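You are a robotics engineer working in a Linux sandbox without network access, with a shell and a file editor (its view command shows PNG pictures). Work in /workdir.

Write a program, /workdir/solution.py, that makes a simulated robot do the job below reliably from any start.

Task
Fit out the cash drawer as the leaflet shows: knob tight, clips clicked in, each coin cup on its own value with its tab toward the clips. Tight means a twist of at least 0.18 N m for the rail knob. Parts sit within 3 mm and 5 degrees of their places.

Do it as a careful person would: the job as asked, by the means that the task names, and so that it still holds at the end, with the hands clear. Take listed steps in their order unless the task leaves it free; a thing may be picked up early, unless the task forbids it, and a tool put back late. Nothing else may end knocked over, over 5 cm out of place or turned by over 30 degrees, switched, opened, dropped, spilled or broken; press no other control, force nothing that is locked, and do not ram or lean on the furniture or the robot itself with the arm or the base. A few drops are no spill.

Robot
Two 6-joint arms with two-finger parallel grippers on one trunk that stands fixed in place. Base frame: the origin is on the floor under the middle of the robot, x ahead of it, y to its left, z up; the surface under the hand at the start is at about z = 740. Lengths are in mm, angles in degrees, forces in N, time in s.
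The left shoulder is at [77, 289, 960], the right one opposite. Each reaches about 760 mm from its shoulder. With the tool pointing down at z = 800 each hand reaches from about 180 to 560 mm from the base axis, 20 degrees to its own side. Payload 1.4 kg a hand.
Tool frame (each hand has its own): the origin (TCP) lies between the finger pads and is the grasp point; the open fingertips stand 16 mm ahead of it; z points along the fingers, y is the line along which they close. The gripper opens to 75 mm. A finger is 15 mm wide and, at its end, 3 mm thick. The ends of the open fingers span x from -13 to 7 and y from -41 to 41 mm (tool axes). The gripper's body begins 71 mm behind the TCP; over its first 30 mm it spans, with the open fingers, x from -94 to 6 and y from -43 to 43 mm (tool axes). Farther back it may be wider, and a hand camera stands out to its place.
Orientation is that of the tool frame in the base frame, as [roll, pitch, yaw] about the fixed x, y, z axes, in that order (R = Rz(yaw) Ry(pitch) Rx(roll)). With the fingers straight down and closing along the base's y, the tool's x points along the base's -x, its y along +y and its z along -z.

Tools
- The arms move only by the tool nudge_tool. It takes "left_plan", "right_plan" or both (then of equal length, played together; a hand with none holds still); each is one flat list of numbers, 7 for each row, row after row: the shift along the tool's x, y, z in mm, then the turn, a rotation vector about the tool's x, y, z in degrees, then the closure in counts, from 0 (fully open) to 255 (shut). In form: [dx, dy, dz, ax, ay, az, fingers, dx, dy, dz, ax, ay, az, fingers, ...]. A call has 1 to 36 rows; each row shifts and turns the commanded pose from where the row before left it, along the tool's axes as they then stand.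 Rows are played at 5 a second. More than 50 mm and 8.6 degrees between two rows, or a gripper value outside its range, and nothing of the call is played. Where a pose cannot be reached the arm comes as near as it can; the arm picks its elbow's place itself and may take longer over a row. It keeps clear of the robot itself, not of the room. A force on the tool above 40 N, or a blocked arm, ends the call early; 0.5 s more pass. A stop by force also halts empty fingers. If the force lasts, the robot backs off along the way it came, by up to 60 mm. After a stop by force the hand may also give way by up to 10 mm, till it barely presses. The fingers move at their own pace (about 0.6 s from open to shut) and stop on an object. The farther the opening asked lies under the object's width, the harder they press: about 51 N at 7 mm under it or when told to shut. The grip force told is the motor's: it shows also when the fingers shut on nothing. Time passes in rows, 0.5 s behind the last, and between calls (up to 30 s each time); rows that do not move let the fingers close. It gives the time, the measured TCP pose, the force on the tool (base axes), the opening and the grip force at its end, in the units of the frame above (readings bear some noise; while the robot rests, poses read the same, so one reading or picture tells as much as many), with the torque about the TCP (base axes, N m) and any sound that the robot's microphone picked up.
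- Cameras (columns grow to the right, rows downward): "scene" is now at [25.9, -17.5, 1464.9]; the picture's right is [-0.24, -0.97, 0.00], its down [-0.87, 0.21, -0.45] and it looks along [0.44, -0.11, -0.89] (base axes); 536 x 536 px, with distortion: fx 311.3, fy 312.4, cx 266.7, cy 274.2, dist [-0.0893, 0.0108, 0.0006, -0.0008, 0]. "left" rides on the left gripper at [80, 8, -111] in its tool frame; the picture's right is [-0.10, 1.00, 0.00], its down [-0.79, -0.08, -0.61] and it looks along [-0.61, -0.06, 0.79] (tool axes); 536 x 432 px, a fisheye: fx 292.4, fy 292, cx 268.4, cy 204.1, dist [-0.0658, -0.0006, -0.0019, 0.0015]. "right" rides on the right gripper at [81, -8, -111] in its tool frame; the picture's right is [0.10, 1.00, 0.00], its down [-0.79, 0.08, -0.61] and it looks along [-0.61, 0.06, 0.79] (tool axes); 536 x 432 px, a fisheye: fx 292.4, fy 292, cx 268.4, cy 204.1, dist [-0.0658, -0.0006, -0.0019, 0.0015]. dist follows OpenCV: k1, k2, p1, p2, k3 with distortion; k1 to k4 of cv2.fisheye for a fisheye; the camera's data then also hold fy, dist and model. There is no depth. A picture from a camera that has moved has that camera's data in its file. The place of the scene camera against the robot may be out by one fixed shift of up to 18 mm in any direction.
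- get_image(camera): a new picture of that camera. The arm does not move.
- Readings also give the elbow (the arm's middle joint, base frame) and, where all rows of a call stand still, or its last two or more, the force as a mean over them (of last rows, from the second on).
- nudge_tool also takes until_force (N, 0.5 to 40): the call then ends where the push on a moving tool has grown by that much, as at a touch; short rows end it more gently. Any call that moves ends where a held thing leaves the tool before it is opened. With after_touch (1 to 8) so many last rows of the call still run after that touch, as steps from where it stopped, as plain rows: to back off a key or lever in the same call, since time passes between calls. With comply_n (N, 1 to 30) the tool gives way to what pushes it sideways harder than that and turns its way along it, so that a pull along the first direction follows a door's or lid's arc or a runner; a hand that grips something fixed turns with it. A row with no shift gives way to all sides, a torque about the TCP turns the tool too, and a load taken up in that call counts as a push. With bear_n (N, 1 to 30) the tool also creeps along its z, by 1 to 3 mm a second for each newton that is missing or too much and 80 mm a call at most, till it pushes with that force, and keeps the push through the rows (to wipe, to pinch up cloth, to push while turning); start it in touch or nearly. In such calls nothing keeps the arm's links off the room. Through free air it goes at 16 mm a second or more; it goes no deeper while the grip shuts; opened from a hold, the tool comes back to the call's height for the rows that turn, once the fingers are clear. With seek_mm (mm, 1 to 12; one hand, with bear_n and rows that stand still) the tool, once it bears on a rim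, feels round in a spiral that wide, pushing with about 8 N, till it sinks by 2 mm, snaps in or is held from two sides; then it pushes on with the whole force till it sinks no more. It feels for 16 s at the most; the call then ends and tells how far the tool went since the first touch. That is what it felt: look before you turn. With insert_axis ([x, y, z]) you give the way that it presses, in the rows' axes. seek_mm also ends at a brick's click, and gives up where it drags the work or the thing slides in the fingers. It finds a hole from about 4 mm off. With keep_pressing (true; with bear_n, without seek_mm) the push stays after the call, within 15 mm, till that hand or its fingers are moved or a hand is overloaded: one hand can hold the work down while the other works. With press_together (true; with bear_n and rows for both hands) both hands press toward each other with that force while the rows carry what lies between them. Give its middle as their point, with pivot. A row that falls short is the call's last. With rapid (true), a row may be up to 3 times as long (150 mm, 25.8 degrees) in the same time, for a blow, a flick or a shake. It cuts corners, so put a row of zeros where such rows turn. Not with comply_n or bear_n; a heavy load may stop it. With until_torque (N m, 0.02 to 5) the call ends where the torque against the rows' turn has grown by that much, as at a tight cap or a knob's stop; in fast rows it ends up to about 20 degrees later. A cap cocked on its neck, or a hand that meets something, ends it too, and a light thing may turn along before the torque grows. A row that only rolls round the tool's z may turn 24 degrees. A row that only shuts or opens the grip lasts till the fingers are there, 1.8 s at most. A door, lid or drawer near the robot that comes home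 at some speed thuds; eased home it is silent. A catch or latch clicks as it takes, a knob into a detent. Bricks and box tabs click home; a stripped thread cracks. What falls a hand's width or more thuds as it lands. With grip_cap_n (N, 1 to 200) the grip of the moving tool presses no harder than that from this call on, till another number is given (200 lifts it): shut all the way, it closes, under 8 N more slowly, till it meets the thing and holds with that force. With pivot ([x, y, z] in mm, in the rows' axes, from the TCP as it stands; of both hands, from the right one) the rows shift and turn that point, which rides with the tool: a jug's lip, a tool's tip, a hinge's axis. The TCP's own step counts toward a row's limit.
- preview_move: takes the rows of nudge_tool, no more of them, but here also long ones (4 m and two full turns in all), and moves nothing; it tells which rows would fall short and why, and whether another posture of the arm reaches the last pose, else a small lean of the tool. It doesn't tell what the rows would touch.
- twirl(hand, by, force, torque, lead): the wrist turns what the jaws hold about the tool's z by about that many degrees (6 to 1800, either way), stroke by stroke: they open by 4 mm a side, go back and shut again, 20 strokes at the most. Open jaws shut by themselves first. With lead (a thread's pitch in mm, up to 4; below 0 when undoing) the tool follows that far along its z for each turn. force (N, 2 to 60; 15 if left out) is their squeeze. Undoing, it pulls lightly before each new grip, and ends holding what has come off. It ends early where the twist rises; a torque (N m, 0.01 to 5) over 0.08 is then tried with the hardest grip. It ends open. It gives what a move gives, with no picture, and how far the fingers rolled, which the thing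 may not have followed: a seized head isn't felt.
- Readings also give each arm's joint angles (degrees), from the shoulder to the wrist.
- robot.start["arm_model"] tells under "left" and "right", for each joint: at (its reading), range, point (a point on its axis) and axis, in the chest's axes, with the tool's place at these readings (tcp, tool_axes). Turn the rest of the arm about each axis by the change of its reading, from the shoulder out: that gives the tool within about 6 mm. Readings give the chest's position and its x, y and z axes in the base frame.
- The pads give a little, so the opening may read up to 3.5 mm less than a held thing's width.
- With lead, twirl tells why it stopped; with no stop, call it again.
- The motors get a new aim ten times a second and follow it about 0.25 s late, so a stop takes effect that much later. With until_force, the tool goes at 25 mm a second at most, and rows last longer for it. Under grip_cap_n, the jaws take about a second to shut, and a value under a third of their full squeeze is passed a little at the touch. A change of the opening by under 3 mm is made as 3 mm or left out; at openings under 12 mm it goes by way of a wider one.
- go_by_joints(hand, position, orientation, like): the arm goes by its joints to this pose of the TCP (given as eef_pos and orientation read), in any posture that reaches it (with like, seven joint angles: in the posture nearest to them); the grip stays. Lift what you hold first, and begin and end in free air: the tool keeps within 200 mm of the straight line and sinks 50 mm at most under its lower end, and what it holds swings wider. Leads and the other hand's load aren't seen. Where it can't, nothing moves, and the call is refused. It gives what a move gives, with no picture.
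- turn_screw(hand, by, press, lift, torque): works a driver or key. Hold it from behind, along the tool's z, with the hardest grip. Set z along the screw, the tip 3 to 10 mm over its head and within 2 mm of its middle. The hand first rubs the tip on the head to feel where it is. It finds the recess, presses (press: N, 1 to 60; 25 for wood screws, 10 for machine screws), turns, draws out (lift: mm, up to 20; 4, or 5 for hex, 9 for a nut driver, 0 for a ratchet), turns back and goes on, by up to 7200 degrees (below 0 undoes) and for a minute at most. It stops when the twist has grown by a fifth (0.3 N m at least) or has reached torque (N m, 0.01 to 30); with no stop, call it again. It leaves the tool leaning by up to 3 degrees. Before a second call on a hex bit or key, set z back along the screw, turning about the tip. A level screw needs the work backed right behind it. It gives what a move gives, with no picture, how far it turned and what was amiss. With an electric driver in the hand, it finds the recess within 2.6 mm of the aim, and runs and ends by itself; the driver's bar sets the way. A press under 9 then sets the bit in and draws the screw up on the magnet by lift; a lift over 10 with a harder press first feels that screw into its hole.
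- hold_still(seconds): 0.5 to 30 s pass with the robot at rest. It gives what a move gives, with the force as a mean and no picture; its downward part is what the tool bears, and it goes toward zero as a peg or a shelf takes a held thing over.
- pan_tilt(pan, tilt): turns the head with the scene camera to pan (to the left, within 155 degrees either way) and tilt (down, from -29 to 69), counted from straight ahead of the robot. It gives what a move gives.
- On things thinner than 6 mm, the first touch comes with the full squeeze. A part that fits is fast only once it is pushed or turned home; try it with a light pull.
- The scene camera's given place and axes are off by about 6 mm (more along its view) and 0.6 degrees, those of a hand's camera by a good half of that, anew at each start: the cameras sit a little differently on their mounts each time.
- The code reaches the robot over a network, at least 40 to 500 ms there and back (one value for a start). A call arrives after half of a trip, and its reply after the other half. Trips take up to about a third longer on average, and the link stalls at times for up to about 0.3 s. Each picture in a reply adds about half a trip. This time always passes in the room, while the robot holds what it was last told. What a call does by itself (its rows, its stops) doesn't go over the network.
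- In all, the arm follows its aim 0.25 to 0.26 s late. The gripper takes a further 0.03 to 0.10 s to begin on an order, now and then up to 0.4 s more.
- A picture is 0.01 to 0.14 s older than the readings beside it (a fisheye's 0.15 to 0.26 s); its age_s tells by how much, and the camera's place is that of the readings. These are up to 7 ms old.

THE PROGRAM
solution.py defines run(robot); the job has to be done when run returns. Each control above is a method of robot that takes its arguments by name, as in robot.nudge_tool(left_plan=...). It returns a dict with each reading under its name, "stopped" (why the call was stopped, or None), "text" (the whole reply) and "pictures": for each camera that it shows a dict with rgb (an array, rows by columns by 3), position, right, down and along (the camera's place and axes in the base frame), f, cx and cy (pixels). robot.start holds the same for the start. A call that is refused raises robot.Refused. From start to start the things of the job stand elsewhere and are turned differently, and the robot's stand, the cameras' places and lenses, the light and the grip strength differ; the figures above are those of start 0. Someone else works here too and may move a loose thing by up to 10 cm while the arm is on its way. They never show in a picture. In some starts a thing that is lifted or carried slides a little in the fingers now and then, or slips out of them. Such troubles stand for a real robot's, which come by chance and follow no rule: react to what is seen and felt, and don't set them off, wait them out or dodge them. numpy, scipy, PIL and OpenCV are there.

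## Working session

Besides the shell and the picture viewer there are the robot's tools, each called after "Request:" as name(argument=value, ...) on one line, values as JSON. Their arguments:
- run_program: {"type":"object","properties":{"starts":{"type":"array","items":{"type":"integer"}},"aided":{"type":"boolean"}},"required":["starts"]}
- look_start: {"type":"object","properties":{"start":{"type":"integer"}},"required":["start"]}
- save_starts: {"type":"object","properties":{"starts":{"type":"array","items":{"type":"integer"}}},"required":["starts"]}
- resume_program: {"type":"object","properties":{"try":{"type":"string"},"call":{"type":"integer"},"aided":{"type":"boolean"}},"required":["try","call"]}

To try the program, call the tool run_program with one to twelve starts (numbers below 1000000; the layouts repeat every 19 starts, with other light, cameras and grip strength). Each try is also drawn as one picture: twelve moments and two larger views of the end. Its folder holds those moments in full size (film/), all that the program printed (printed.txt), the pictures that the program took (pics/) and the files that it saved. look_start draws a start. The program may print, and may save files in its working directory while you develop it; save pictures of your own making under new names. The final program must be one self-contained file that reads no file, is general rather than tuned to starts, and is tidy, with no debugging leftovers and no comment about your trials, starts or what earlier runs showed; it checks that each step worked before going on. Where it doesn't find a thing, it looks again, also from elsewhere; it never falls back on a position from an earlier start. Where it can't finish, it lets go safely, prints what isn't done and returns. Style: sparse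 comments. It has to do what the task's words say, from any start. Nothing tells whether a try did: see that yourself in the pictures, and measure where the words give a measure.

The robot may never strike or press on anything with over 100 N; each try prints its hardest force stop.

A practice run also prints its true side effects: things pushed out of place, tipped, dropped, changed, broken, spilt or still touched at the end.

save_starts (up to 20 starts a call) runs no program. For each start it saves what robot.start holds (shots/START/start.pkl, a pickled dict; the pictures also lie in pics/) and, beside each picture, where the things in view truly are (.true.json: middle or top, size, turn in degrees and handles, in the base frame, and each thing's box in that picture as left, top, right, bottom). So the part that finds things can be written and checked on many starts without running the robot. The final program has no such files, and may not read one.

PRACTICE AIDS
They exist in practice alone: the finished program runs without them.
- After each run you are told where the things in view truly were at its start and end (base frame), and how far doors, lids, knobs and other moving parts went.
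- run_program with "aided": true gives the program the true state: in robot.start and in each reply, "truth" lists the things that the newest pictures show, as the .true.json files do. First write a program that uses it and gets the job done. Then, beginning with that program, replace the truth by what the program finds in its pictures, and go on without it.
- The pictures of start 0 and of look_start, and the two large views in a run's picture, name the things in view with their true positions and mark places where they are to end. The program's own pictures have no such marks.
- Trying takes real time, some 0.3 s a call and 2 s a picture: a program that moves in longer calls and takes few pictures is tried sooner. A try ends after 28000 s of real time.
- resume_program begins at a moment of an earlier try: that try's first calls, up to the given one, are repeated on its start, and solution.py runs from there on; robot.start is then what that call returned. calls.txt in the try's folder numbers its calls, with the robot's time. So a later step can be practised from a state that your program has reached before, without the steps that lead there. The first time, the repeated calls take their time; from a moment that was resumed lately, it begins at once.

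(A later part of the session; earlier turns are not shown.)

Request:
run_program(starts=[69,70,71,72,73,74,75,76,77,78,79,80])

```text
start 69: the program ran to its end; ended at 942 s after 588 calls; force stops 0; side effects: none; picture: runs/046_start69/film.png
truly, at the start (base frame, mm): note divider middle [290.0, 275.0, 774.0], turned -90.0 degrees; note divider middle [290.0, 315.0, 774.0], turned -90.0 degrees; note divider middle [290.0, 355.0, 774.0], turned -90.0 degrees; clip rail middle [375.0, 460.0, 767.0], turned 0.0 degrees; coin cup middle [526.0, -371.0, 780.0], turned -32.0 degrees; coin cup middle [289.0, -164.0, 780.0], turned -44.0 degrees; coin cup middle [514.0, -274.0, 780.0], turned 58.0 degrees; coin cup middle [255.0, -270.0, 780.0], turned 24.0 degrees; coin cup middle [399.0, -324.0, 780.0], turned 51.0 degrees; coin cup middle [503.0, -142.0, 780.0], turned 24.0 degrees; coin cup middle [260.0, -385.0, 777.0], turned 30.0 degrees; coin cup middle [415.0, -175.0, 780.0], turned -90.0 degrees; rail knob middle [593.0, 205.0, 753.0], turned -42.0 degrees; note clip middle [475.0, 404.0, 787.0], turned -90.0 degrees; note clip middle [474.0, 360.0, 787.0], turned -90.0 degrees; note clip middle [475.0, 316.0, 787.0], turned -90.0 degrees
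truly, at the end (base frame, mm): note divider middle [415.0, -16.0, 778.0], turned -90.0 degrees; note divider middle [415.0, 60.0, 778.0], turned -90.0 degrees; note divider middle [415.0, 134.0, 778.0], turned -90.0 degrees; clip rail middle [489.0, 59.0, 803.0], turned -90.0 degrees; coin cup middle [323.0, 172.0, 784.0], turned -90.0 degrees; coin cup middle [323.0, 98.0, 784.0], turned -90.0 degrees; coin cup middle [323.0, 21.0, 784.0], turned -90.0 degrees; coin cup middle [323.0, -53.0, 784.0], turned -90.0 degrees; coin cup middle [271.0, 173.0, 784.0], turned -90.0 degrees; coin cup middle [271.0, 98.0, 784.0], turned -90.0 degrees; coin cup middle [271.0, 21.0, 784.0], turned -90.0 degrees; coin cup middle [272.0, -52.0, 784.0], turned -90.0 degrees; rail knob middle [489.0, 59.0, 821.0], turned 98.0 degrees; note clip middle [453.0, 172.0, 794.0], turned -90.0 degrees; note clip middle [453.0, 96.0, 794.0], turned -90.0 degrees; note clip middle [453.0, 22.0, 794.0], turned -90.0 degrees
divider: it slipped out
white cup: it is not in sight
green cup: it slipped out
The drawer is fitted out.

start 70: the program ran to its end; ended at 851 s after 598 calls; force stops 0; side effects: none; picture: runs/046_start70/film.png
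truly, at the start (base frame, mm): note divider middle [290.0, 125.0, 774.0], turned -90.0 degrees; note divider middle [290.0, 165.0, 774.0], turned -90.0 degrees; note divider middle [290.0, 205.0, 774.0], turned -90.0 degrees; clip rail middle [375.0, 310.0, 767.0], turned 0.0 degrees; coin cup middle [526.0, -510.0, 780.0], turned 173.0 degrees; coin cup middle [335.0, -325.0, 780.0], turned -90.0 degrees; coin cup middle [424.0, -536.0, 776.0], turned 129.0 degrees; coin cup middle [298.0, -520.0, 780.0], turned 34.0 degrees; coin cup middle [352.0, -430.0, 780.0], turned -150.0 degrees; coin cup middle [536.0, -343.0, 780.0], turned 169.0 degrees; coin cup middle [257.0, -325.0, 780.0], turned 128.0 degrees; coin cup middle [449.0, -389.0, 780.0], turned -104.0 degrees; rail knob middle [384.0, 237.0, 767.0], turned -161.0 degrees; note clip middle [475.0, 254.0, 787.0], turned -90.0 degrees; note clip middle [474.0, 210.0, 787.0], turned -90.0 degrees; note clip middle [475.0, 166.0, 787.0], turned -90.0 degrees
truly, at the end (base frame, mm): note divider middle [416.0, -165.0, 778.0], turned -90.0 degrees; note divider middle [416.0, -90.0, 778.0], turned 90.0 degrees; note divider middle [416.0, -16.0, 778.0], turned -90.0 degrees; clip rail middle [489.0, -90.0, 803.0], turned -90.0 degrees; coin cup middle [324.0, 21.0, 784.0], turned -90.0 degrees; coin cup middle [323.0, -53.0, 784.0], turned -90.0 degrees; coin cup middle [324.0, -128.0, 784.0], turned -90.0 degrees; coin cup middle [324.0, -205.0, 784.0], turned -90.0 degrees; coin cup middle [271.0, 22.0, 784.0], turned -90.0 degrees; coin cup middle [271.0, -53.0, 784.0], turned -90.0 degrees; coin cup middle [272.0, -128.0, 784.0], turned -90.0 degrees; coin cup middle [271.0, -204.0, 784.0], turned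 -90.0 degrees; rail knob middle [490.0, -90.0, 821.0], turned 144.0 degrees; note clip middle [453.0, 23.0, 794.0], turned -90.0 degrees; note clip middle [453.0, -52.0, 794.0], turned -90.0 degrees; note clip middle [453.0, -127.0, 794.0], turned -90.0 degrees
The drawer is fitted out.

start 71: the program ran to its end; ended at 1172 s after 694 calls; force stops 0; side effects: none; picture: runs/046_start71/film.png
truly, at the start (base frame, mm): note divider middle [340.0, 225.0, 774.0], turned -90.0 degrees; note divider middle [340.0, 265.0, 774.0], turned -90.0 degrees; note divider middle [340.0, 305.0, 774.0], turned -90.0 degrees; clip rail middle [425.0, 410.0, 767.0], turned 0.0 degrees; coin cup middle [465.0, -330.0, 780.0], turned -90.0 degrees; coin cup middle [435.0, -226.0, 780.0], turned 44.0 degrees; coin cup middle [558.0, -321.0, 780.0], turned -146.0 degrees; coin cup middle [307.0, -241.0, 780.0], turned 66.0 degrees; coin cup middle [506.0, -417.0, 780.0], turned -77.0 degrees; coin cup middle [545.0, -225.0, 780.0], turned -90.0 degrees; coin cup middle [309.0, -436.0, 776.0], turned -10.0 degrees; coin cup middle [376.0, -341.0, 780.0], turned 155.0 degrees; rail knob middle [448.0, 325.0, 767.0], turned -2.0 degrees; note clip middle [525.0, 354.0, 787.0], turned -90.0 degrees; note clip middle [524.0, 310.0, 787.0], turned -90.0 degrees; note clip middle [600.0, 222.0, 759.0], turned 3.0 degrees
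truly, at the end (base frame, mm): note divider middle [466.0, -65.0, 778.0], turned -90.0 degrees; note divider middle [466.0, 10.0, 778.0], turned -90.0 degrees; note divider middle [466.0, 85.0, 778.0], turned -90.0 degrees; clip rail middle [540.0, 10.0, 803.0], turned -90.0 degrees; coin cup middle [374.0, 123.0, 784.0], turned -90.0 degrees; coin cup middle [375.0, 47.0, 784.0], turned -90.0 degrees; coin cup middle [374.0, -28.0, 784.0], turned -89.0 degrees; coin cup middle [375.0, -104.0, 784.0], turned -90.0 degrees; coin cup middle [322.0, 123.0, 784.0], turned -90.0 degrees; coin cup middle [322.0, 48.0, 784.0], turned -90.0 degrees; coin cup middle [322.0, -27.0, 784.0], turned -90.0 degrees; coin cup middle [323.0, -103.0, 784.0], turned -90.0 degrees; rail knob middle [540.0, 10.0, 821.0], turned -71.0 degrees; note clip middle [504.0, 122.0, 794.0], turned -90.0 degrees; note clip middle [504.0, 47.0, 794.0], turned -90.0 degrees; note clip middle [504.0, -103.0, 794.0], turned -90.0 degrees
clip: it has slid in the fingers
grey cup: it slipped out
grey cup: it slipped out
The drawer is fitted out.

start 72: the program ran to its end; ended at 1103 s after 627 calls; force stops 0; side effects: none; picture: runs/046_start72/film.png
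truly, at the start (base frame, mm): note divider middle [340.0, 225.0, 774.0], turned -90.0 degrees; note divider middle [340.0, 265.0, 774.0], turned -90.0 degrees; note divider middle [340.0, 305.0, 774.0], turned -90.0 degrees; clip rail middle [425.0, 410.0, 767.0], turned 0.0 degrees; coin cup middle [289.0, -322.0, 780.0], turned 82.0 degrees; coin cup middle [399.0, -199.0, 780.0], turned 90.0 degrees; coin cup middle [551.0, -406.0, 780.0], turned 128.0 degrees; coin cup middle [305.0, -225.0, 780.0], turned -90.0 degrees; coin cup middle [541.0, -299.0, 780.0], turned 67.0 degrees; coin cup middle [344.0, -418.0, 780.0], turned -81.0 degrees; coin cup middle [430.0, -433.0, 777.0], turned -80.0 degrees; coin cup middle [545.0, -201.0, 780.0], turned -24.0 degrees; rail knob middle [395.0, 362.0, 767.0], turned -14.0 degrees; note clip middle [525.0, 354.0, 787.0], turned -90.0 degrees; note clip middle [521.0, 315.0, 764.0], turned 94.0 degrees; note clip middle [525.0, 266.0, 787.0], turned -90.0 degrees
truly, at the end (base frame, mm): note divider middle [466.0, -64.0, 778.0], turned -90.0 degrees; note divider middle [466.0, 11.0, 778.0], turned -90.0 degrees; note divider middle [466.0, 86.0, 778.0], turned -90.0 degrees; clip rail middle [540.0, 11.0, 803.0], turned -90.0 degrees; coin cup middle [374.0, 123.0, 784.0], turned -89.0 degrees; coin cup middle [373.0, 48.0, 784.0], turned -89.0 degrees; coin cup middle [373.0, -27.0, 784.0], turned -90.0 degrees; coin cup middle [374.0, -103.0, 784.0], turned -90.0 degrees; coin cup middle [322.0, 123.0, 784.0], turned -90.0 degrees; coin cup middle [322.0, 48.0, 784.0], turned -90.0 degrees; coin cup middle [322.0, -26.0, 784.0], turned -91.0 degrees; coin cup middle [322.0, -102.0, 784.0], turned -90.0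 degrees; rail knob middle [540.0, 11.0, 821.0], turned -106.0 degrees; note clip middle [504.0, 124.0, 794.0], turned -90.0 degrees; note clip middle [504.0, -101.0, 794.0], turned -90.0 degrees; note clip middle [504.0, 49.0, 794.0], turned -90.0 degrees
orange cup: out of reach
orange cup: out of reach
The drawer is fitted out.

start 73: the program ran to its end; ended at 786 s after 491 calls; force stops 0; side effects: none; picture: runs/046_start73/film.png
truly, at the start (base frame, mm): note divider middle [240.0, 175.0, 774.0], turned -90.0 degrees; note divider middle [240.0, 215.0, 774.0], turned -90.0 degrees; note divider middle [240.0, 255.0, 774.0], turned -90.0 degrees; clip rail middle [325.0, 360.0, 767.0], turned 0.0 degrees; coin cup middle [365.0, -380.0, 780.0], turned -90.0 degrees; coin cup middle [300.0, -243.0, 780.0], turned 156.0 degrees; coin cup middle [476.0, -401.0, 780.0], turned -36.0 degrees; coin cup middle [205.0, -275.0, 780.0], turned -90.0 degrees; coin cup middle [235.0, -368.0, 780.0], turned 63.0 degrees; coin cup middle [507.0, -251.0, 776.0], turned 49.0 degrees; coin cup middle [279.0, -489.0, 774.0], turned -4.0 degrees; coin cup middle [408.0, -258.0, 780.0], turned -7.0 degrees; rail knob middle [334.0, 254.0, 767.0], turned -46.0 degrees; note clip middle [425.0, 304.0, 787.0], turned -90.0 degrees; note clip middle [424.0, 260.0, 787.0], turned -90.0 degrees; note clip middle [425.0, 216.0, 787.0], turned -90.0 degrees
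truly, at the end (base frame, mm): note divider middle [365.0, -115.0, 778.0], turned -90.0 degrees; note divider middle [365.0, -40.0, 778.0], turned -90.0 degrees; note divider middle [365.0, 35.0, 778.0], turned -90.0 degrees; clip rail middle [439.0, -40.0, 803.0], turned -90.0 degrees; coin cup middle [273.0, 73.0, 784.0], turned -90.0 degrees; coin cup middle [273.0, -3.0, 784.0], turned -90.0 degrees; coin cup middle [273.0, -78.0, 784.0], turned -90.0 degrees; coin cup middle [274.0, -153.0, 784.0], turned -90.0 degrees; coin cup middle [221.0, 72.0, 784.0], turned -90.0 degrees; coin cup middle [222.0, -3.0, 784.0], turned -90.0 degrees; coin cup middle [221.0, -79.0, 784.0], turned -90.0 degrees; coin cup middle [222.0, -153.0, 784.0], turned -90.0 degrees; rail knob middle [439.0, -40.0, 821.0], turned -91.0 degrees; note clip middle [403.0, 73.0, 794.0], turned -90.0 degrees; note clip middle [403.0, -2.0, 794.0], turned -90.0 degrees; note clip middle [403.0, -77.0, 794.0], turned -90.0 degrees
blue cup: the fingers met something
The drawer is fitted out.

start 74: the program ran to its end; ended at 827 s after 535 calls; force stops 0; side effects: none; picture: runs/046_start74/film.png
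truly, at the start (base frame, mm): note divider middle [240.0, 175.0, 774.0], turned -90.0 degrees; note divider middle [240.0, 215.0, 774.0], turned -90.0 degrees; note divider middle [240.0, 255.0, 774.0], turned -90.0 degrees; clip rail middle [325.0, 360.0, 767.0], turned 0.0 degrees; coin cup middle [365.0, -380.0, 780.0], turned -90.0 degrees; coin cup middle [285.0, -275.0, 780.0], turned -90.0 degrees; coin cup middle [472.0, -401.0, 780.0], turned 54.0 degrees; coin cup middle [273.0, -485.0, 777.0], turned -144.0 degrees; coin cup middle [285.0, -380.0, 780.0], turned -90.0 degrees; coin cup middle [477.0, -274.0, 780.0], turned -148.0 degrees; coin cup middle [205.0, -380.0, 780.0], turned -90.0 degrees; coin cup middle [365.0, -275.0, 780.0], turned -90.0 degrees; rail knob middle [294.0, 309.0, 767.0], turned 135.0 degrees; note clip middle [425.0, 304.0, 787.0], turned -90.0 degrees; note clip middle [424.0, 260.0, 787.0], turned -90.0 degrees; note clip middle [425.0, 216.0, 787.0], turned -90.0 degrees
truly, at the end (base frame, mm): note divider middle [364.0, -115.0, 778.0], turned -90.0 degrees; note divider middle [365.0, -41.0, 778.0], turned -90.0 degrees; note divider middle [365.0, 35.0, 778.0], turned -90.0 degrees; clip rail middle [438.0, -40.0, 803.0], turned -90.0 degrees; coin cup middle [273.0, 73.0, 784.0], turned -91.0 degrees; coin cup middle [273.0, -2.0, 784.0], turned -90.0 degrees; coin cup middle [272.0, -79.0, 784.0], turned -90.0 degrees; coin cup middle [272.0, -152.0, 784.0], turned -91.0 degrees; coin cup middle [220.0, 73.0, 784.0], turned -90.0 degrees; coin cup middle [220.0, -2.0, 784.0], turned -90.0 degrees; coin cup middle [221.0, -77.0, 784.0], turned -90.0 degrees; coin cup middle [220.0, -152.0, 784.0], turned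 -90.0 degrees; rail knob middle [439.0, -40.0, 821.0], turned 7.0 degrees; note clip middle [403.0, 72.0, 794.0], turned -90.0 degrees; note clip middle [402.0, -3.0, 794.0], turned -90.0 degrees; note clip middle [402.0, -78.0, 794.0], turned -90.0 degrees
clip: it does not go in
The drawer is fitted out.

start 75: the program ran to its end; ended at 853 s after 544 calls; force stops 0; side effects: none; picture: runs/046_start75/film.png
truly, at the start (base frame, mm): note divider middle [290.0, 175.0, 774.0], turned -90.0 degrees; note divider middle [290.0, 215.0, 774.0], turned -90.0 degrees; note divider middle [290.0, 255.0, 774.0], turned -90.0 degrees; clip rail middle [375.0, 360.0, 767.0], turned 0.0 degrees; coin cup middle [508.0, -483.0, 777.0], turned -50.0 degrees; coin cup middle [332.0, -285.0, 780.0], turned 7.0 degrees; coin cup middle [427.0, -370.0, 780.0], turned 136.0 degrees; coin cup middle [255.0, -275.0, 780.0], turned -90.0 degrees; coin cup middle [332.0, -483.0, 777.0], turned -123.0 degrees; coin cup middle [536.0, -285.0, 780.0], turned -104.0 degrees; coin cup middle [255.0, -380.0, 780.0], turned -90.0 degrees; coin cup middle [456.0, -247.0, 780.0], turned 178.0 degrees; rail knob middle [311.0, 310.0, 767.0], turned 169.0 degrees; note clip middle [475.0, 304.0, 787.0], turned -90.0 degrees; note clip middle [474.0, 260.0, 787.0], turned -90.0 degrees; note clip middle [475.0, 216.0, 787.0], turned -90.0 degrees
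truly, at the end (base frame, mm): note divider middle [416.0, -115.0, 778.0], turned 90.0 degrees; note divider middle [416.0, -41.0, 778.0], turned -90.0 degrees; note divider middle [416.0, 35.0, 778.0], turned -90.0 degrees; clip rail middle [490.0, -41.0, 803.0], turned -90.0 degrees; coin cup middle [324.0, 73.0, 784.0], turned -90.0 degrees; coin cup middle [324.0, -4.0, 784.0], turned -90.0 degrees; coin cup middle [324.0, -78.0, 784.0], turned -90.0 degrees; coin cup middle [323.0, -152.0, 784.0], turned -90.0 degrees; coin cup middle [271.0, 72.0, 784.0], turned -90.0 degrees; coin cup middle [272.0, -2.0, 784.0], turned -90.0 degrees; coin cup middle [271.0, -78.0, 784.0], turned -90.0 degrees; coin cup middle [273.0, -152.0, 784.0], turned -90.0 degrees; rail knob middle [489.0, -40.0, 821.0], turned 43.0 degrees; note clip middle [454.0, 72.0, 794.0], turned -90.0 degrees; note clip middle [454.0, -3.0, 794.0], turned -90.0 degrees; note clip middle [454.0, -78.0, 794.0], turned -90.0 degrees
The drawer is fitted out.

start 76: the program ran to its end; ended at 895 s after 526 calls; force stops 0; side effects: none; picture: runs/046_start76/film.png
truly, at the start (base frame, mm): note divider middle [290.0, 75.0, 774.0], turned -90.0 degrees; note divider middle [290.0, 115.0, 774.0], turned -90.0 degrees; note divider middle [290.0, 155.0, 774.0], turned -90.0 degrees; clip rail middle [375.0, 260.0, 767.0], turned 0.0 degrees; coin cup middle [522.0, -579.0, 778.0], turned -105.0 degrees; coin cup middle [334.0, -622.0, 763.0], turned -179.0 degrees; coin cup middle [427.0, -503.0, 780.0], turned 66.0 degrees; coin cup middle [255.0, -375.0, 780.0], turned -90.0 degrees; coin cup middle [331.0, -403.0, 780.0], turned -17.0 degrees; coin cup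 middle [524.0, -355.0, 780.0], turned -64.0 degrees; coin cup middle [255.0, -480.0, 780.0], turned -90.0 degrees; coin cup middle [420.0, -404.0, 780.0], turned 83.0 degrees; rail knob middle [285.0, 205.0, 767.0], turned -90.0 degrees; note clip middle [475.0, 204.0, 787.0], turned -90.0 degrees; note clip middle [474.0, 160.0, 787.0], turned -90.0 degrees; note clip middle [475.0, 116.0, 787.0], turned -90.0 degrees
truly, at the end (base frame, mm): note divider middle [416.0, -215.0, 778.0], turned -90.0 degrees; note divider middle [416.0, -140.0, 778.0], turned -90.0 degrees; note divider middle [416.0, -64.0, 778.0], turned 90.0 degrees; clip rail middle [490.0, -140.0, 803.0], turned -90.0 degrees; coin cup middle [324.0, -26.0, 784.0], turned -91.0 degrees; coin cup middle [324.0, -102.0, 784.0], turned -90.0 degrees; coin cup middle [324.0, -177.0, 784.0], turned -90.0 degrees; coin cup middle [324.0, -252.0, 784.0], turned -90.0 degrees; coin cup middle [272.0, -27.0, 784.0], turned -90.0 degrees; coin cup middle [272.0, -102.0, 784.0], turned -90.0 degrees; coin cup middle [272.0, -176.0, 784.0], turned -90.0 degrees; coin cup middle [273.0, -253.0, 784.0], turned -90.0 degrees; rail knob middle [490.0, -140.0, 821.0], turned -176.0 degrees; note clip middle [454.0, -27.0, 794.0], turned -90.0 degrees; note clip middle [454.0, -102.0, 794.0], turned -91.0 degrees; note clip middle [454.0, -177.0, 794.0], turned -90.0 degrees
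The drawer is fitted out.

start 77: the program ran to its end; ended at 616 s after 341 calls; force stops 0; side effects: none; picture: runs/046_start77/film.png
truly, at the start (base frame, mm): note divider middle [240.0, 75.0, 774.0], turned -90.0 degrees; note divider middle [240.0, 115.0, 774.0], turned -90.0 degrees; note divider middle [240.0, 155.0, 774.0], turned -90.0 degrees; clip rail middle [325.0, 260.0, 767.0], turned 0.0 degrees; coin cup middle [354.0, -466.0, 780.0], turned 178.0 degrees; coin cup middle [389.0, -586.0, 776.0], turned -13.0 degrees; coin cup middle [445.0, -480.0, 780.0], turned -90.0 degrees; coin cup middle [205.0, -375.0, 780.0], turned -90.0 degrees; coin cup middle [207.0, -587.0, 776.0], turned 71.0 degrees; coin cup middle [484.0, -379.0, 780.0], turned -53.0 degrees; coin cup middle [205.0, -480.0, 780.0], turned -90.0 degrees; coin cup middle [365.0, -375.0, 780.0], turned -90.0 degrees; rail knob middle [331.0, 44.0, 767.0], turned -157.0 degrees; note clip middle [425.0, 204.0, 787.0], turned -90.0 degrees; note clip middle [424.0, 160.0, 787.0], turned -90.0 degrees; note clip middle [425.0, 116.0, 787.0], turned -90.0 degrees
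truly, at the end (base frame, mm): note divider middle [364.0, -215.0, 778.0], turned -90.0 degrees; note divider middle [365.0, -140.0, 778.0], turned -90.0 degrees; note divider middle [365.0, -66.0, 778.0], turned -90.0 degrees; clip rail middle [439.0, -141.0, 803.0], turned -90.0 degrees; coin cup middle [354.0, -466.0, 780.0], turned 178.0 degrees; coin cup middle [389.0, -587.0, 775.0], turned -11.0 degrees; coin cup middle [445.0, -480.0, 780.0], turned -90.0 degrees; coin cup middle [205.0, -375.0, 780.0], turned -90.0 degrees; coin cup middle [207.0, -589.0, 776.0], turned 72.0 degrees; coin cup middle [484.0, -379.0, 780.0], turned -53.0 degrees; coin cup middle [205.0, -480.0, 780.0], turned -90.0 degrees; coin cup middle [303.0, -374.0, 780.0], turned -93.0 degrees; rail knob middle [439.0, -141.0, 821.0], turned 127.0 degrees; note clip middle [425.0, 204.0, 787.0], turned -90.0 degrees; note clip middle [424.0, 160.0, 787.0], turned -90.0 degrees; note clip middle [425.0, 116.0, 787.0], turned -90.0 degrees
knob: the fingers met something
knob: the fingers met something
knob: the fingers met something
knob: the fingers met something
knob: the fingers met something
knob: the fingers met something
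knob: the fingers met something
knob: the fingers met something
knob: the fingers met something
knob: the fingers met something
knob: the fingers met something
knob: the fingers met something
Not done: knob, clip, clip, clip, clip, white cup, grey cup, red cup, blue cup, orange cup, green cup, yellow cup, purple cup

start 78: the program ran to its end; ended at 1243 s after 741 calls; force stops 0; side effects: none; picture: runs/046_start78/film.png
truly, at the start (base frame, mm): note divider middle [390.0, 225.0, 774.0], turned -90.0 degrees; note divider middle [390.0, 265.0, 774.0], turned -90.0 degrees; note divider middle [390.0, 305.0, 774.0], turned -90.0 degrees; clip rail middle [475.0, 410.0, 767.0], turned 0.0 degrees; coin cup middle [515.0, -330.0, 780.0], turned -90.0 degrees; coin cup middle [424.0, -211.0, 780.0], turned 88.0 degrees; coin cup middle [509.0, -200.0, 780.0], turned 27.0 degrees; coin cup middle [355.0, -225.0, 780.0], turned -90.0 degrees; coin cup middle [442.0, -356.0, 780.0], turned -173.0 degrees; coin cup middle [546.0, -433.0, 777.0], turned -31.0 degrees; coin cup middle [355.0, -330.0, 780.0], turned -90.0 degrees; coin cup middle [622.0, -218.0, 780.0], turned 88.0 degrees; rail knob middle [418.0, 192.0, 767.0], turned 174.0 degrees; note clip middle [575.0, 354.0, 787.0], turned -90.0 degrees; note clip middle [574.0, 310.0, 787.0], turned -90.0 degrees; note clip middle [575.0, 266.0, 787.0], turned -90.0 degrees
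truly, at the end (base frame, mm): note divider middle [517.0, -65.0, 778.0], turned -90.0 degrees; note divider middle [517.0, 10.0, 778.0], turned -90.0 degrees; note divider middle [517.0, 85.0, 778.0], turned -90.0 degrees; clip rail middle [591.0, 10.0, 803.0], turned -90.0 degrees; coin cup middle [425.0, 124.0, 784.0], turned -90.0 degrees; coin cup middle [425.0, 48.0, 784.0], turned -90.0 degrees; coin cup middle [424.0, -28.0, 784.0], turned -91.0 degrees; coin cup middle [425.0, -104.0, 784.0], turned -90.0 degrees; coin cup middle [372.0, 123.0, 784.0], turned -90.0 degrees; coin cup middle [373.0, 47.0, 784.0], turned -90.0 degrees; coin cup middle [374.0, -27.0, 784.0], turned -90.0 degrees; coin cup middle [374.0, -102.0, 784.0], turned -90.0 degrees; rail knob middle [591.0, 10.0, 821.0], turned 168.0 degrees; note clip middle [555.0, 122.0, 794.0], turned -90.0 degrees; note clip middle [555.0, 47.0, 794.0], turned -90.0 degrees; note clip middle [555.0, -28.0, 794.0], turned -90.0 degrees
The drawer is fitted out.

start 79: the program ran to its end; ended at 979 s after 593 calls; force stops 0; side effects: none; picture: runs/046_start79/film.png
truly, at the start (base frame, mm): note divider middle [340.0, 175.0, 774.0], turned -90.0 degrees; note divider middle [340.0, 215.0, 774.0], turned -90.0 degrees; note divider middle [340.0, 255.0, 774.0], turned -90.0 degrees; clip rail middle [425.0, 360.0, 767.0], turned 0.0 degrees; coin cup middle [471.0, -424.0, 780.0], turned 101.0 degrees; coin cup middle [385.0, -275.0, 780.0], turned -90.0 degrees; coin cup middle [567.0, -385.0, 780.0], turned -11.0 degrees; coin cup middle [305.0, -275.0, 780.0], turned -90.0 degrees; coin cup middle [299.0, -487.0, 775.0], turned -178.0 degrees; coin cup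 middle [547.0, -303.0, 780.0], turned -27.0 degrees; coin cup middle [305.0, -380.0, 780.0], turned -90.0 degrees; coin cup middle [465.0, -275.0, 780.0], turned -90.0 degrees; rail knob middle [388.0, 316.0, 767.0], turned -5.0 degrees; note clip middle [525.0, 304.0, 787.0], turned -90.0 degrees; note clip middle [524.0, 260.0, 787.0], turned -90.0 degrees; note clip middle [525.0, 216.0, 787.0], turned -90.0 degrees
truly, at the end (base frame, mm): note divider middle [465.0, -114.0, 778.0], turned -90.0 degrees; note divider middle [465.0, -39.0, 778.0], turned -90.0 degrees; note divider middle [465.0, 35.0, 778.0], turned -90.0 degrees; clip rail middle [540.0, -39.0, 803.0], turned -90.0 degrees; coin cup middle [373.0, 74.0, 784.0], turned -90.0 degrees; coin cup middle [373.0, -3.0, 784.0], turned -90.0 degrees; coin cup middle [372.0, -78.0, 784.0], turned -90.0 degrees; coin cup middle [372.0, -153.0, 784.0], turned -90.0 degrees; coin cup middle [321.0, 73.0, 784.0], turned -90.0 degrees; coin cup middle [321.0, -2.0, 784.0], turned -90.0 degrees; coin cup middle [321.0, -78.0, 784.0], turned -90.0 degrees; coin cup middle [322.0, -152.0, 784.0], turned -90.0 degrees; rail knob middle [539.0, -39.0, 821.0], turned -100.0 degrees; note clip middle [504.0, 73.0, 794.0], turned -90.0 degrees; note clip middle [504.0, -2.0, 794.0], turned -90.0 degrees; note clip middle [504.0, -77.0, 794.0], turned -90.0 degrees
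The drawer is fitted out.

start 80: the program ran to its end; ended at 1147 s after 710 calls; force stops 0; side effects: none; picture: runs/046_start80/film.png
truly, at the start (base frame, mm): note divider middle [340.0, 175.0, 774.0], turned -90.0 degrees; note divider middle [340.0, 215.0, 774.0], turned -90.0 degrees; note divider middle [340.0, 255.0, 774.0], turned -90.0 degrees; clip rail middle [425.0, 360.0, 767.0], turned 0.0 degrees; coin cup middle [389.0, -486.0, 776.0], turned -116.0 degrees; coin cup middle [377.0, -253.0, 780.0], turned -104.0 degrees; coin cup middle [586.0, -387.0, 780.0], turned 118.0 degrees; coin cup middle [305.0, -275.0, 780.0], turned -90.0 degrees; coin cup middle [436.0, -359.0, 780.0], turned 14.0 degrees; coin cup middle [566.0, -308.0, 780.0], turned -179.0 degrees; coin cup middle [305.0, -380.0, 780.0], turned -90.0 degrees; coin cup middle [465.0, -275.0, 780.0], turned -90.0 degrees; rail knob middle [335.0, 305.0, 767.0], turned -90.0 degrees; note clip middle [525.0, 304.0, 787.0], turned -90.0 degrees; note clip middle [524.0, 260.0, 787.0], turned -90.0 degrees; note clip middle [604.0, 4.0, 759.0], turned 26.0 degrees
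truly, at the end (base frame, mm): note divider middle [466.0, -116.0, 778.0], turned -90.0 degrees; note divider middle [466.0, -41.0, 778.0], turned -90.0 degrees; note divider middle [466.0, 34.0, 778.0], turned -90.0 degrees; clip rail middle [540.0, -40.0, 803.0], turned -90.0 degrees; coin cup middle [374.0, 72.0, 784.0], turned -90.0 degrees; coin cup middle [374.0, -3.0, 784.0], turned -91.0 degrees; coin cup middle [374.0, -79.0, 784.0], turned -90.0 degrees; coin cup middle [374.0, -153.0, 784.0], turned -90.0 degrees; coin cup middle [321.0, 72.0, 784.0], turned -90.0 degrees; coin cup middle [322.0, -2.0, 784.0], turned -90.0 degrees; coin cup middle [323.0, -77.0, 784.0], turned -90.0 degrees; coin cup middle [323.0, -152.0, 784.0], turned -90.0 degrees; rail knob middle [540.0, -41.0, 821.0], turned 170.0 degrees; note clip middle [504.0, 72.0, 794.0], turned -90.0 degrees; note clip middle [504.0, -3.0, 794.0], turned -90.0 degrees; note clip middle [503.0, -153.0, 794.0], turned -89.0 degrees
rail: it slipped out
clip: it has slid in the fingers
The drawer is fitted out.
```

```bash
cd /workdir; ls runs/046_start77; awk '{printf "%s:%s:%s ", $1,int($2),substr($4,1,3)}' runs/046_start77/calls.txt | tr ' ' '\n' | sed -n 125,341p | tr '\n' ' '; ls runs/046_start77/pics | tail -30 | tr '\n' ' '; grep -h "STROKE" runs/0*_start{1,20,39,58}/log.txt 2>/dev/null | cut -c1-200
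```

```text
calls.txt
film
film.png
pics
printed.txt
solution.py
125:227:nud 126:228:get 127:234:nud 128:238:nud 129:239:get 130:240:nud 131:241:nud 132:243:nud 133:246:nud 134:246:get 135:248:nud 136:248:get 137:249:nud 138:251:nud 139:253:nud 140:255:nud 141:255:get 142:258:nud 143:259:get 144:260:nud 145:261:nud 146:262:nud 147:267:nud 148:268:get 149:270:nud 150:274:nud 151:276:nud 152:281:nud 153:281:get 154:283:nud 155:288:nud 156:289:nud 157:294:nud 158:295:get 159:297:nud 160:302:nud 161:302:get 162:304:nud 163:309:nud 164:309:get 165:311:nud 166:316:nud 167:317:nud 168:322:nud 169:323:get 170:324:nud 171:329:nud 172:331:nud 173:336:nud 174:336:get 175:337:nud 176:339:nud 177:344:nud 178:345:nud 179:346:get 180:347:nud 181:348:get 182:349:nud 183:350:nud 184:351:nud 185:353:nud 186:357:nud 187:359:nud 188:364:nud 189:365:nud 190:366:nud 191:367:get 192:368:nud 193:369:nud 194:370:nud 195:372:nud 196:377:nud 197:379:nud 198:383:nud 199:385:nud 200:386:nud 201:387:get 202:388:nud 203:389:nud 204:390:nud 205:391:nud 206:396:nud 207:398:nud 208:403:nud 209:404:nud 210:405:get 211:406:nud 212:407:get 213:408:nud 214:409:nud 215:410:nud 216:412:nud 217:417:nud 218:419:nud 219:424:nud 220:426:nud 221:427:nud 222:427:get 223:428:nud 224:430:nud 225:431:nud 226:432:nud 227:433:nud 228:438:nud 229:440:nud 230:444:nud 231:446:nud 232:447:nud 233:448:get 234:449:nud 235:450:nud 236:452:nud 237:453:nud 238:453:get 239:455:nud 240:456:nud 241:458:nud 242:459:nud 243:460:get 244:461:nud 245:462:nud 246:464:nud 247:465:nud 248:466:get 249:468:nud 250:469:nud 251:470:nud 252:471:nud 253:472:nud 254:479:nud 255:480:nud 256:485:nud 257:487:nud 258:488:nud 259:488:get 260:490:nud 261:491:nud 262:492:nud 263:494:nud 264:494:get 265:496:nud 266:497:nud 267:498:nud 268:499:nud 269:500:nud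 270:501:nud 271:506:nud 272:508:nud 273:513:nud 274:514:nud 275:515:nud 276:516:get 277:517:nud 278:518:nud 279:519:nud 280:520:nud 281:522:nud 282:523:nud 283:528:nud 284:529:nud 285:531:nud 286:536:nud 287:538:nud 288:539:nud 289:540:get 290:541:nud 291:542:nud 292:544:nud 293:545:nud 294:545:get 295:547:nud 296:548:nud 297:550:nud 298:551:nud 299:552:get 300:553:nud 301:554:nud 302:556:nud 303:558:nud 304:559:get 305:560:nud 306:561:nud 307:562:nud 308:563:nud 309:564:nud 310:566:nud 311:572:nud 312:573:nud 313:574:nud 314:579:nud 315:581:nud 316:582:nud 317:582:get 318:584:nud 319:585:nud 320:586:nud 321:588:nud 322:588:get 323:590:nud 324:591:nud 325:592:nud 326:594:nud 327:594:get 328:596:nud 329:597:nud 330:598:nud 331:600:nud 332:600:get 333:602:nud 334:603:nud 335:604:nud 336:606:nud 337:607:get 338:608:nud 339:609:nud 340:611:nud 341:615:nud 279_right.json 279_right.png 284_right.json 284_right.png 289_right.json 289_right.png 301_right.json 301_right.png 306_right.json 306_right.png 319_right.json 319_right.png 333_right.json 333_right.png 338_right.json 338_right.png 343_right.json 343_right.png 348_right.json 348_right.png 362_right.json 362_right.png 367_right.json 367_right.png 372_right.json 372_right.png 378_right.json 378_right.png 383_right.json 383_right.png 264 #138 STROKE right 20 [25.4 38.2 84.8 55.5  6.6 69.7] [ 20.4  37.9  85.4  56.3  -7.8 -77. ]
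```

View /workdir/runs/046_start77/film.png

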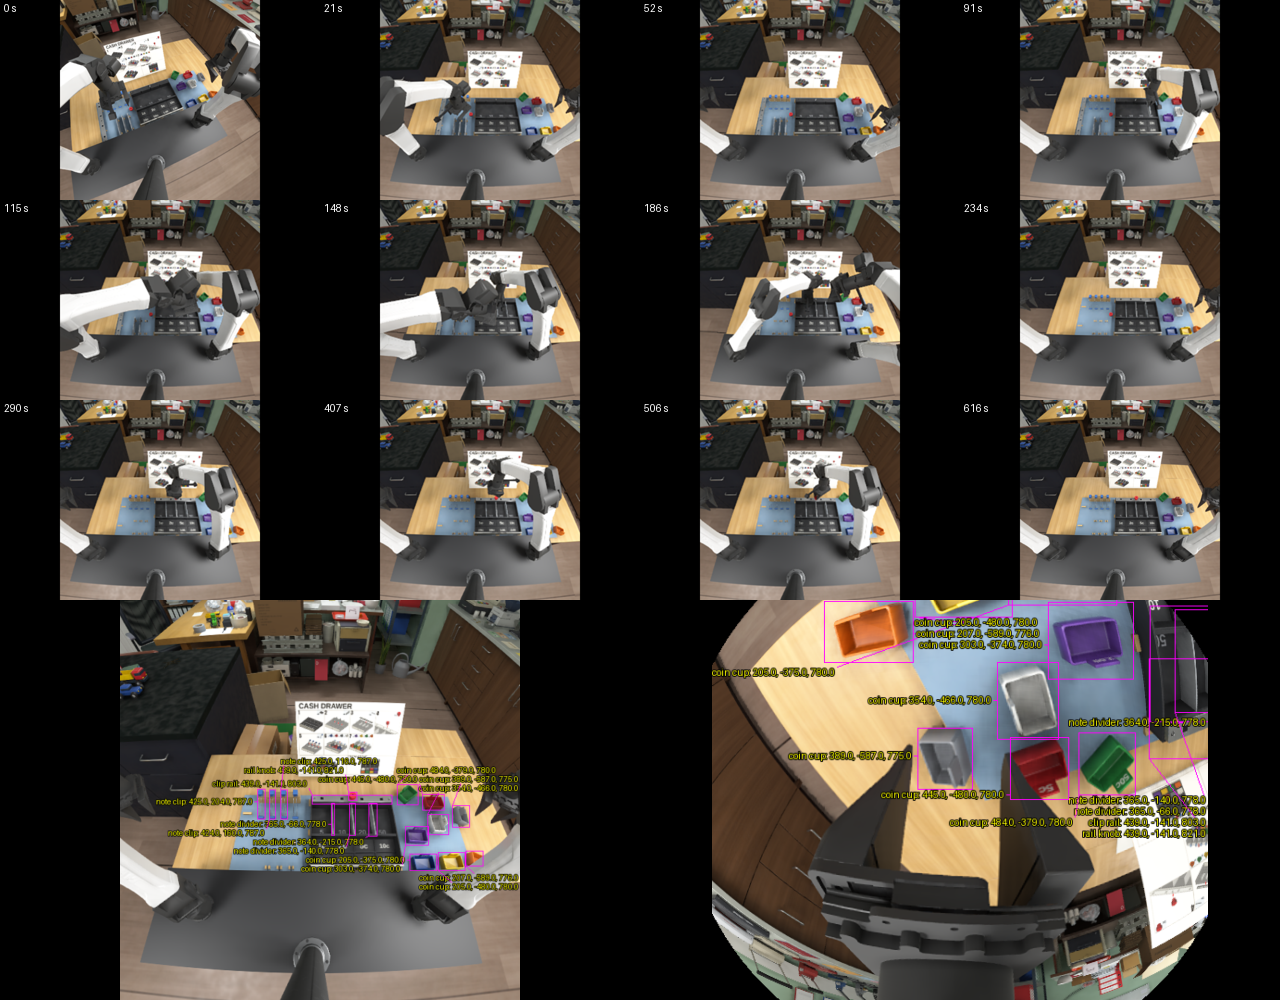

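```bash
cd /workdir && ls && cmp solution.py final.py && wc -l solution.py && cat dev/s1.py | head -150
```

```text
D.pkl
P.pkl
P3.pkl
P4.pkl
PH.pkl
PH2.pkl
PKC.pkl
PL.pkl
__pycache__
ba.py
ba2.py
cmp.py
cupT.pkl
deck.py
dev
dev_026
dev_037
dev_039
dev_043
dev_045
dv.py
dv2.py
ed.py
final.py
final_045.py
floor.npy
fx.py
hyp.pkl
kin_test.py
lay.py
lg.sh
lib.py
miss.pkl
miss.py
mk.sh
mkfinal.py
mont.py
o1.txt
o2.txt
off.py
p1.py
par.py
par2.py
pics
pm.py
q1.py
q2.py
runs
sceneT.pkl
shots
show.py
solution.py
st.py
st2.py
start0
sub.py
t.py
t1.py
t2.py
t29.py
t30.py
t31.py
t32.py
t50.py
t51.py
t52.py
t_k.py
td.py
tools.py
top.py
tp.py
tp2.py
tp3.py
tp3a.txt
tp3b.txt
tp4.py
tp5.py
tr.sh
tr1.py
up.py
v
views.pkl
views2.pkl
views3.pkl
views4.pkl
zoom.py
2680 solution.py


def aligned(part, T, like):
    """Of the poses in which the part looks the same, the one nearest to like."""
    if part.kind == "knob":
        x = like[:3, 0] @ T[:3, :3]
        return T @ pose(R=rz(heading(x)))
    twins = [T]
    if part.turns == 180:
        flips = (rz(180), rx(180), ry(180))
        twins += [T @ pose(part.model.middle - R @ part.model.middle, R) for R in flips]
    return min(twins, key=lambda U: gap_between(U, like)[1])


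def reach(arm, W, way, backs):
    """Goes in to W by steps, each of which makes up for what the last one lacked."""
    for back in backs:
        U = shifted(W, way * back)
        for _ in range(3):
            stopped, miss = arm.glide(U), arm.miss(U)
            log("approach", back, miss, arm.force)  #D
            lag = -miss[:3] @ way
            if stopped or lag > 10 or lag > 2.5 and arm.force[2] > 8:
                raise Trouble("the fingers met something")
            if np.abs(miss[:3] @ W[:3, :3] * (1, 0.6, 1)).max() < (1.5 if not back else 0):
                break
            arm.correct(U, 0.9 if back else 0.7)
            if back and np.abs(miss[:3]).max() < 3.5:
                break


def take(cell, thing, hold):
    """Closes the fingers on the thing, unless a last look shows that the hold no longer suits."""
    arm = hold.arm
    cell.other(arm).park()
    above = arm.above(hold.W, hold.way, 42)
    arm.travel(above, hold.gap)
    arm.correct(above, 0.6)
    view = arm.look()
    hidden = appearance(view, thing.part, thing.T, cell.seen(thing, arm))[2] < 0.3
    seen, thing.sure = hidden or cell.review(view, arm, thing), False
    if not seen:
        raise Trouble("it is not in sight")
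    thing.T = aligned(thing.part, thing.T, hold.T)
    W = thing.T @ hold.G
    if hold.rough:
        W = shifted(hold.W, apply(W, 12 * Z) - apply(hold.W, 12 * Z))
    far, turn = gap_between(W, hold.W)[0], gap_between(thing.T, hold.T)[1]
    log("take", far, turn, clearance(hand_at(W, hold.gap), cell.standing(thing), 2))  #D
    cramped = slack(arm.posture.joints(W)) < 1 or clearance(hand_at(W, hold.gap), cell.standing(thing), 2) < -0.5
    if far > 8 or turn > 8 or cramped or on_stud(thing):
        thing.sure = True
        return False
    try:
        reach(arm, W, hold.way, (13, 0))
        arm.close(thing, hold)
    except Trouble:
        arm.withdraw(hold.way)
        raise
    thing.sure = True
    return True


def hand_over(cell, leg):
    """One hand holds the thing up, and the other, led by its camera, takes it."""
    giver, taker, hold = leg.take.arm, leg.put.arm, leg.put
    thing = giver.held
    taker.park()
    giver.travel(leg.meeting @ leg.take.G)
    T = giver.W @ giver.grip
    taker.travel(leg.meeting @ hold.G @ pose((0, 0, -50)), min(75, hold.width + 18))
    try:
        for back, size in ((22, 2.2), (0, 1)):
            view = taker.look()
            giver.check_hold()
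            others = cell.seen(thing, taker)
            found = Sighting(view, thing.part, T, others, spread(2 * size, 2.2 * size))
            found = track(view, thing.part, found.T, others)
            log("passed", found, "change", (inv(T) @ found.T)[:3, 3], rotvec((inv(T) @ found.T)[:3, :3]))  #D
            if found.score < 0.5:
                raise Trouble("the other hand can't make it out")
            thing.T = T = aligned(thing.part, found.T, T)
            giver.grip, W = inv(giver.W) @ T, T @ hold.G
            if clearance(hand_at(W, taker.gap), hand_at(giver.W, giver.gap), 3) < 2:
                raise Trouble("it has turned in the fingers")
            reach(taker, W, -W[:3, 2], (back,) if back else (11, 0))
        taker.close(thing, hold)
    except Trouble:
        taker.withdraw(-taker.W[:3, 2], 50)
        raise
    giver.held = None
    giver.play([giver.aim], [min(75, giver.width + 14)])
    giver.withdraw(-giver.W[:3, 2], 50)
    giver.park()


def inspect(cell, arm, view):
    """Makes sure that the thing is still held, and finds out if it has slid in the fingers."""
    thing, W = arm.held, arm.W
    arm.check_hold()
    others, T, pads = cell.seen(thing, arm), W @ arm.grip, apply(W, (0, 0, 8))
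    root = in_axes(W[:3, :3], spread((0.5, 0.4, 0.5), (0.9, 0.5, 0.4)))
    tight = Sighting(view, thing.part, T, others, root, pads)
    score, best = max(0.4, tight.score + 0.06), twist(root @ tight.fit.tempered(15)[0], pads) @ T if tight.score > 0.4 else T
    log("held", tight, "change", (inv(T) @ best)[:3, 3], rotvec((inv(T) @ best)[:3, :3]))  #D
    trials = [(0, 1.5)] + [(turn, 5) for turn in (0, 15, -15, 30, -30, 50, -50)]
    for k, (turn, askew) in enumerate(trials if thing.part is not DIVIDER else ()):
        if k and score > 0.62:
            break
        root = in_axes(W[:3, :3], spread((3, 0.6, 3), (askew, 5, askew)))
        wide = Sighting(view, thing.part, twist(np.r_[0, 0, 0, W[:3, 1] * turn], pads) @ T, others, root, pads)
        if wide.score > score + 0.03 * bool(k) + 0.15 * (wide.share < tight.share / 2):
            score, best = wide.score, wide.T
            log("SLID", wide, "change", (inv(T) @ best)[:3, 3], rotvec((inv(T) @ best)[:3, :3]))  #D
    thing.T = aligned(thing.part, best, T)
    arm.grip = inv(W) @ thing.T


def inspect_from_side(cell, arm):
    """The other hand's camera sees what the own one, which looks along the pads, can't."""
    thing, W, other = arm.held, arm.W, cell.other(arm)
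    thing.T = T = W @ arm.grip
    side = unit(W[:3, 1] * np.sign(W[1, 1] * other.side) + 0.6 * Z)
    try:
        view = cell.look_at(thing.centre, [other], (), cell.fixed[1:2], side, thing=thing)[1]
    except Trouble:
        return
    arm.check_hold()
    for size, slid in ((1, 0), (2.5, 0), (2.5, 18), (2.5, -18), (2.5, 36), (2.5, -36)):
        root = in_axes(W[:3, :3], spread((3 * size, 0.5, 3 * size), (0.4, 4 * size, 0.4)))
        sighting = Sighting(view, thing.part, T @ pose(X * slid), cell.seen(thing, other), root, apply(W, (0, 0, 8)))
        log("side", sighting, "change", (inv(T) @ sighting.T)[:3, 3], rotvec((inv(T) @ sighting.T)[:3, :3]))  #D
        if sighting.score > SURE + 0.15 * bool(slid):
            found = aligned(thing.part, sighting.T, T)
            thing.T = found if max(gap_between(found, T)) > 3 else blend(T, found, 0.5)
            arm.grip = inv(W) @ thing.T
            return


BEND = 0.22
SHIFT_X, SHIFT_Y, SHIFT_Z, _, PITCH, YAW = np.eye(6)


class Guide:
    """Leads a held thing down to its goal. place is the shift and turn by which it is to be off the goal,
    point is the point of the thing, counted from the goal's origin, whose height is meant."""

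    def __init__(self, cell, arm, goal):
        self.cell, self.arm, self.goal, self.place, self.point = cell, arm, goal, np.zeros(6), np.zeros(3)
```

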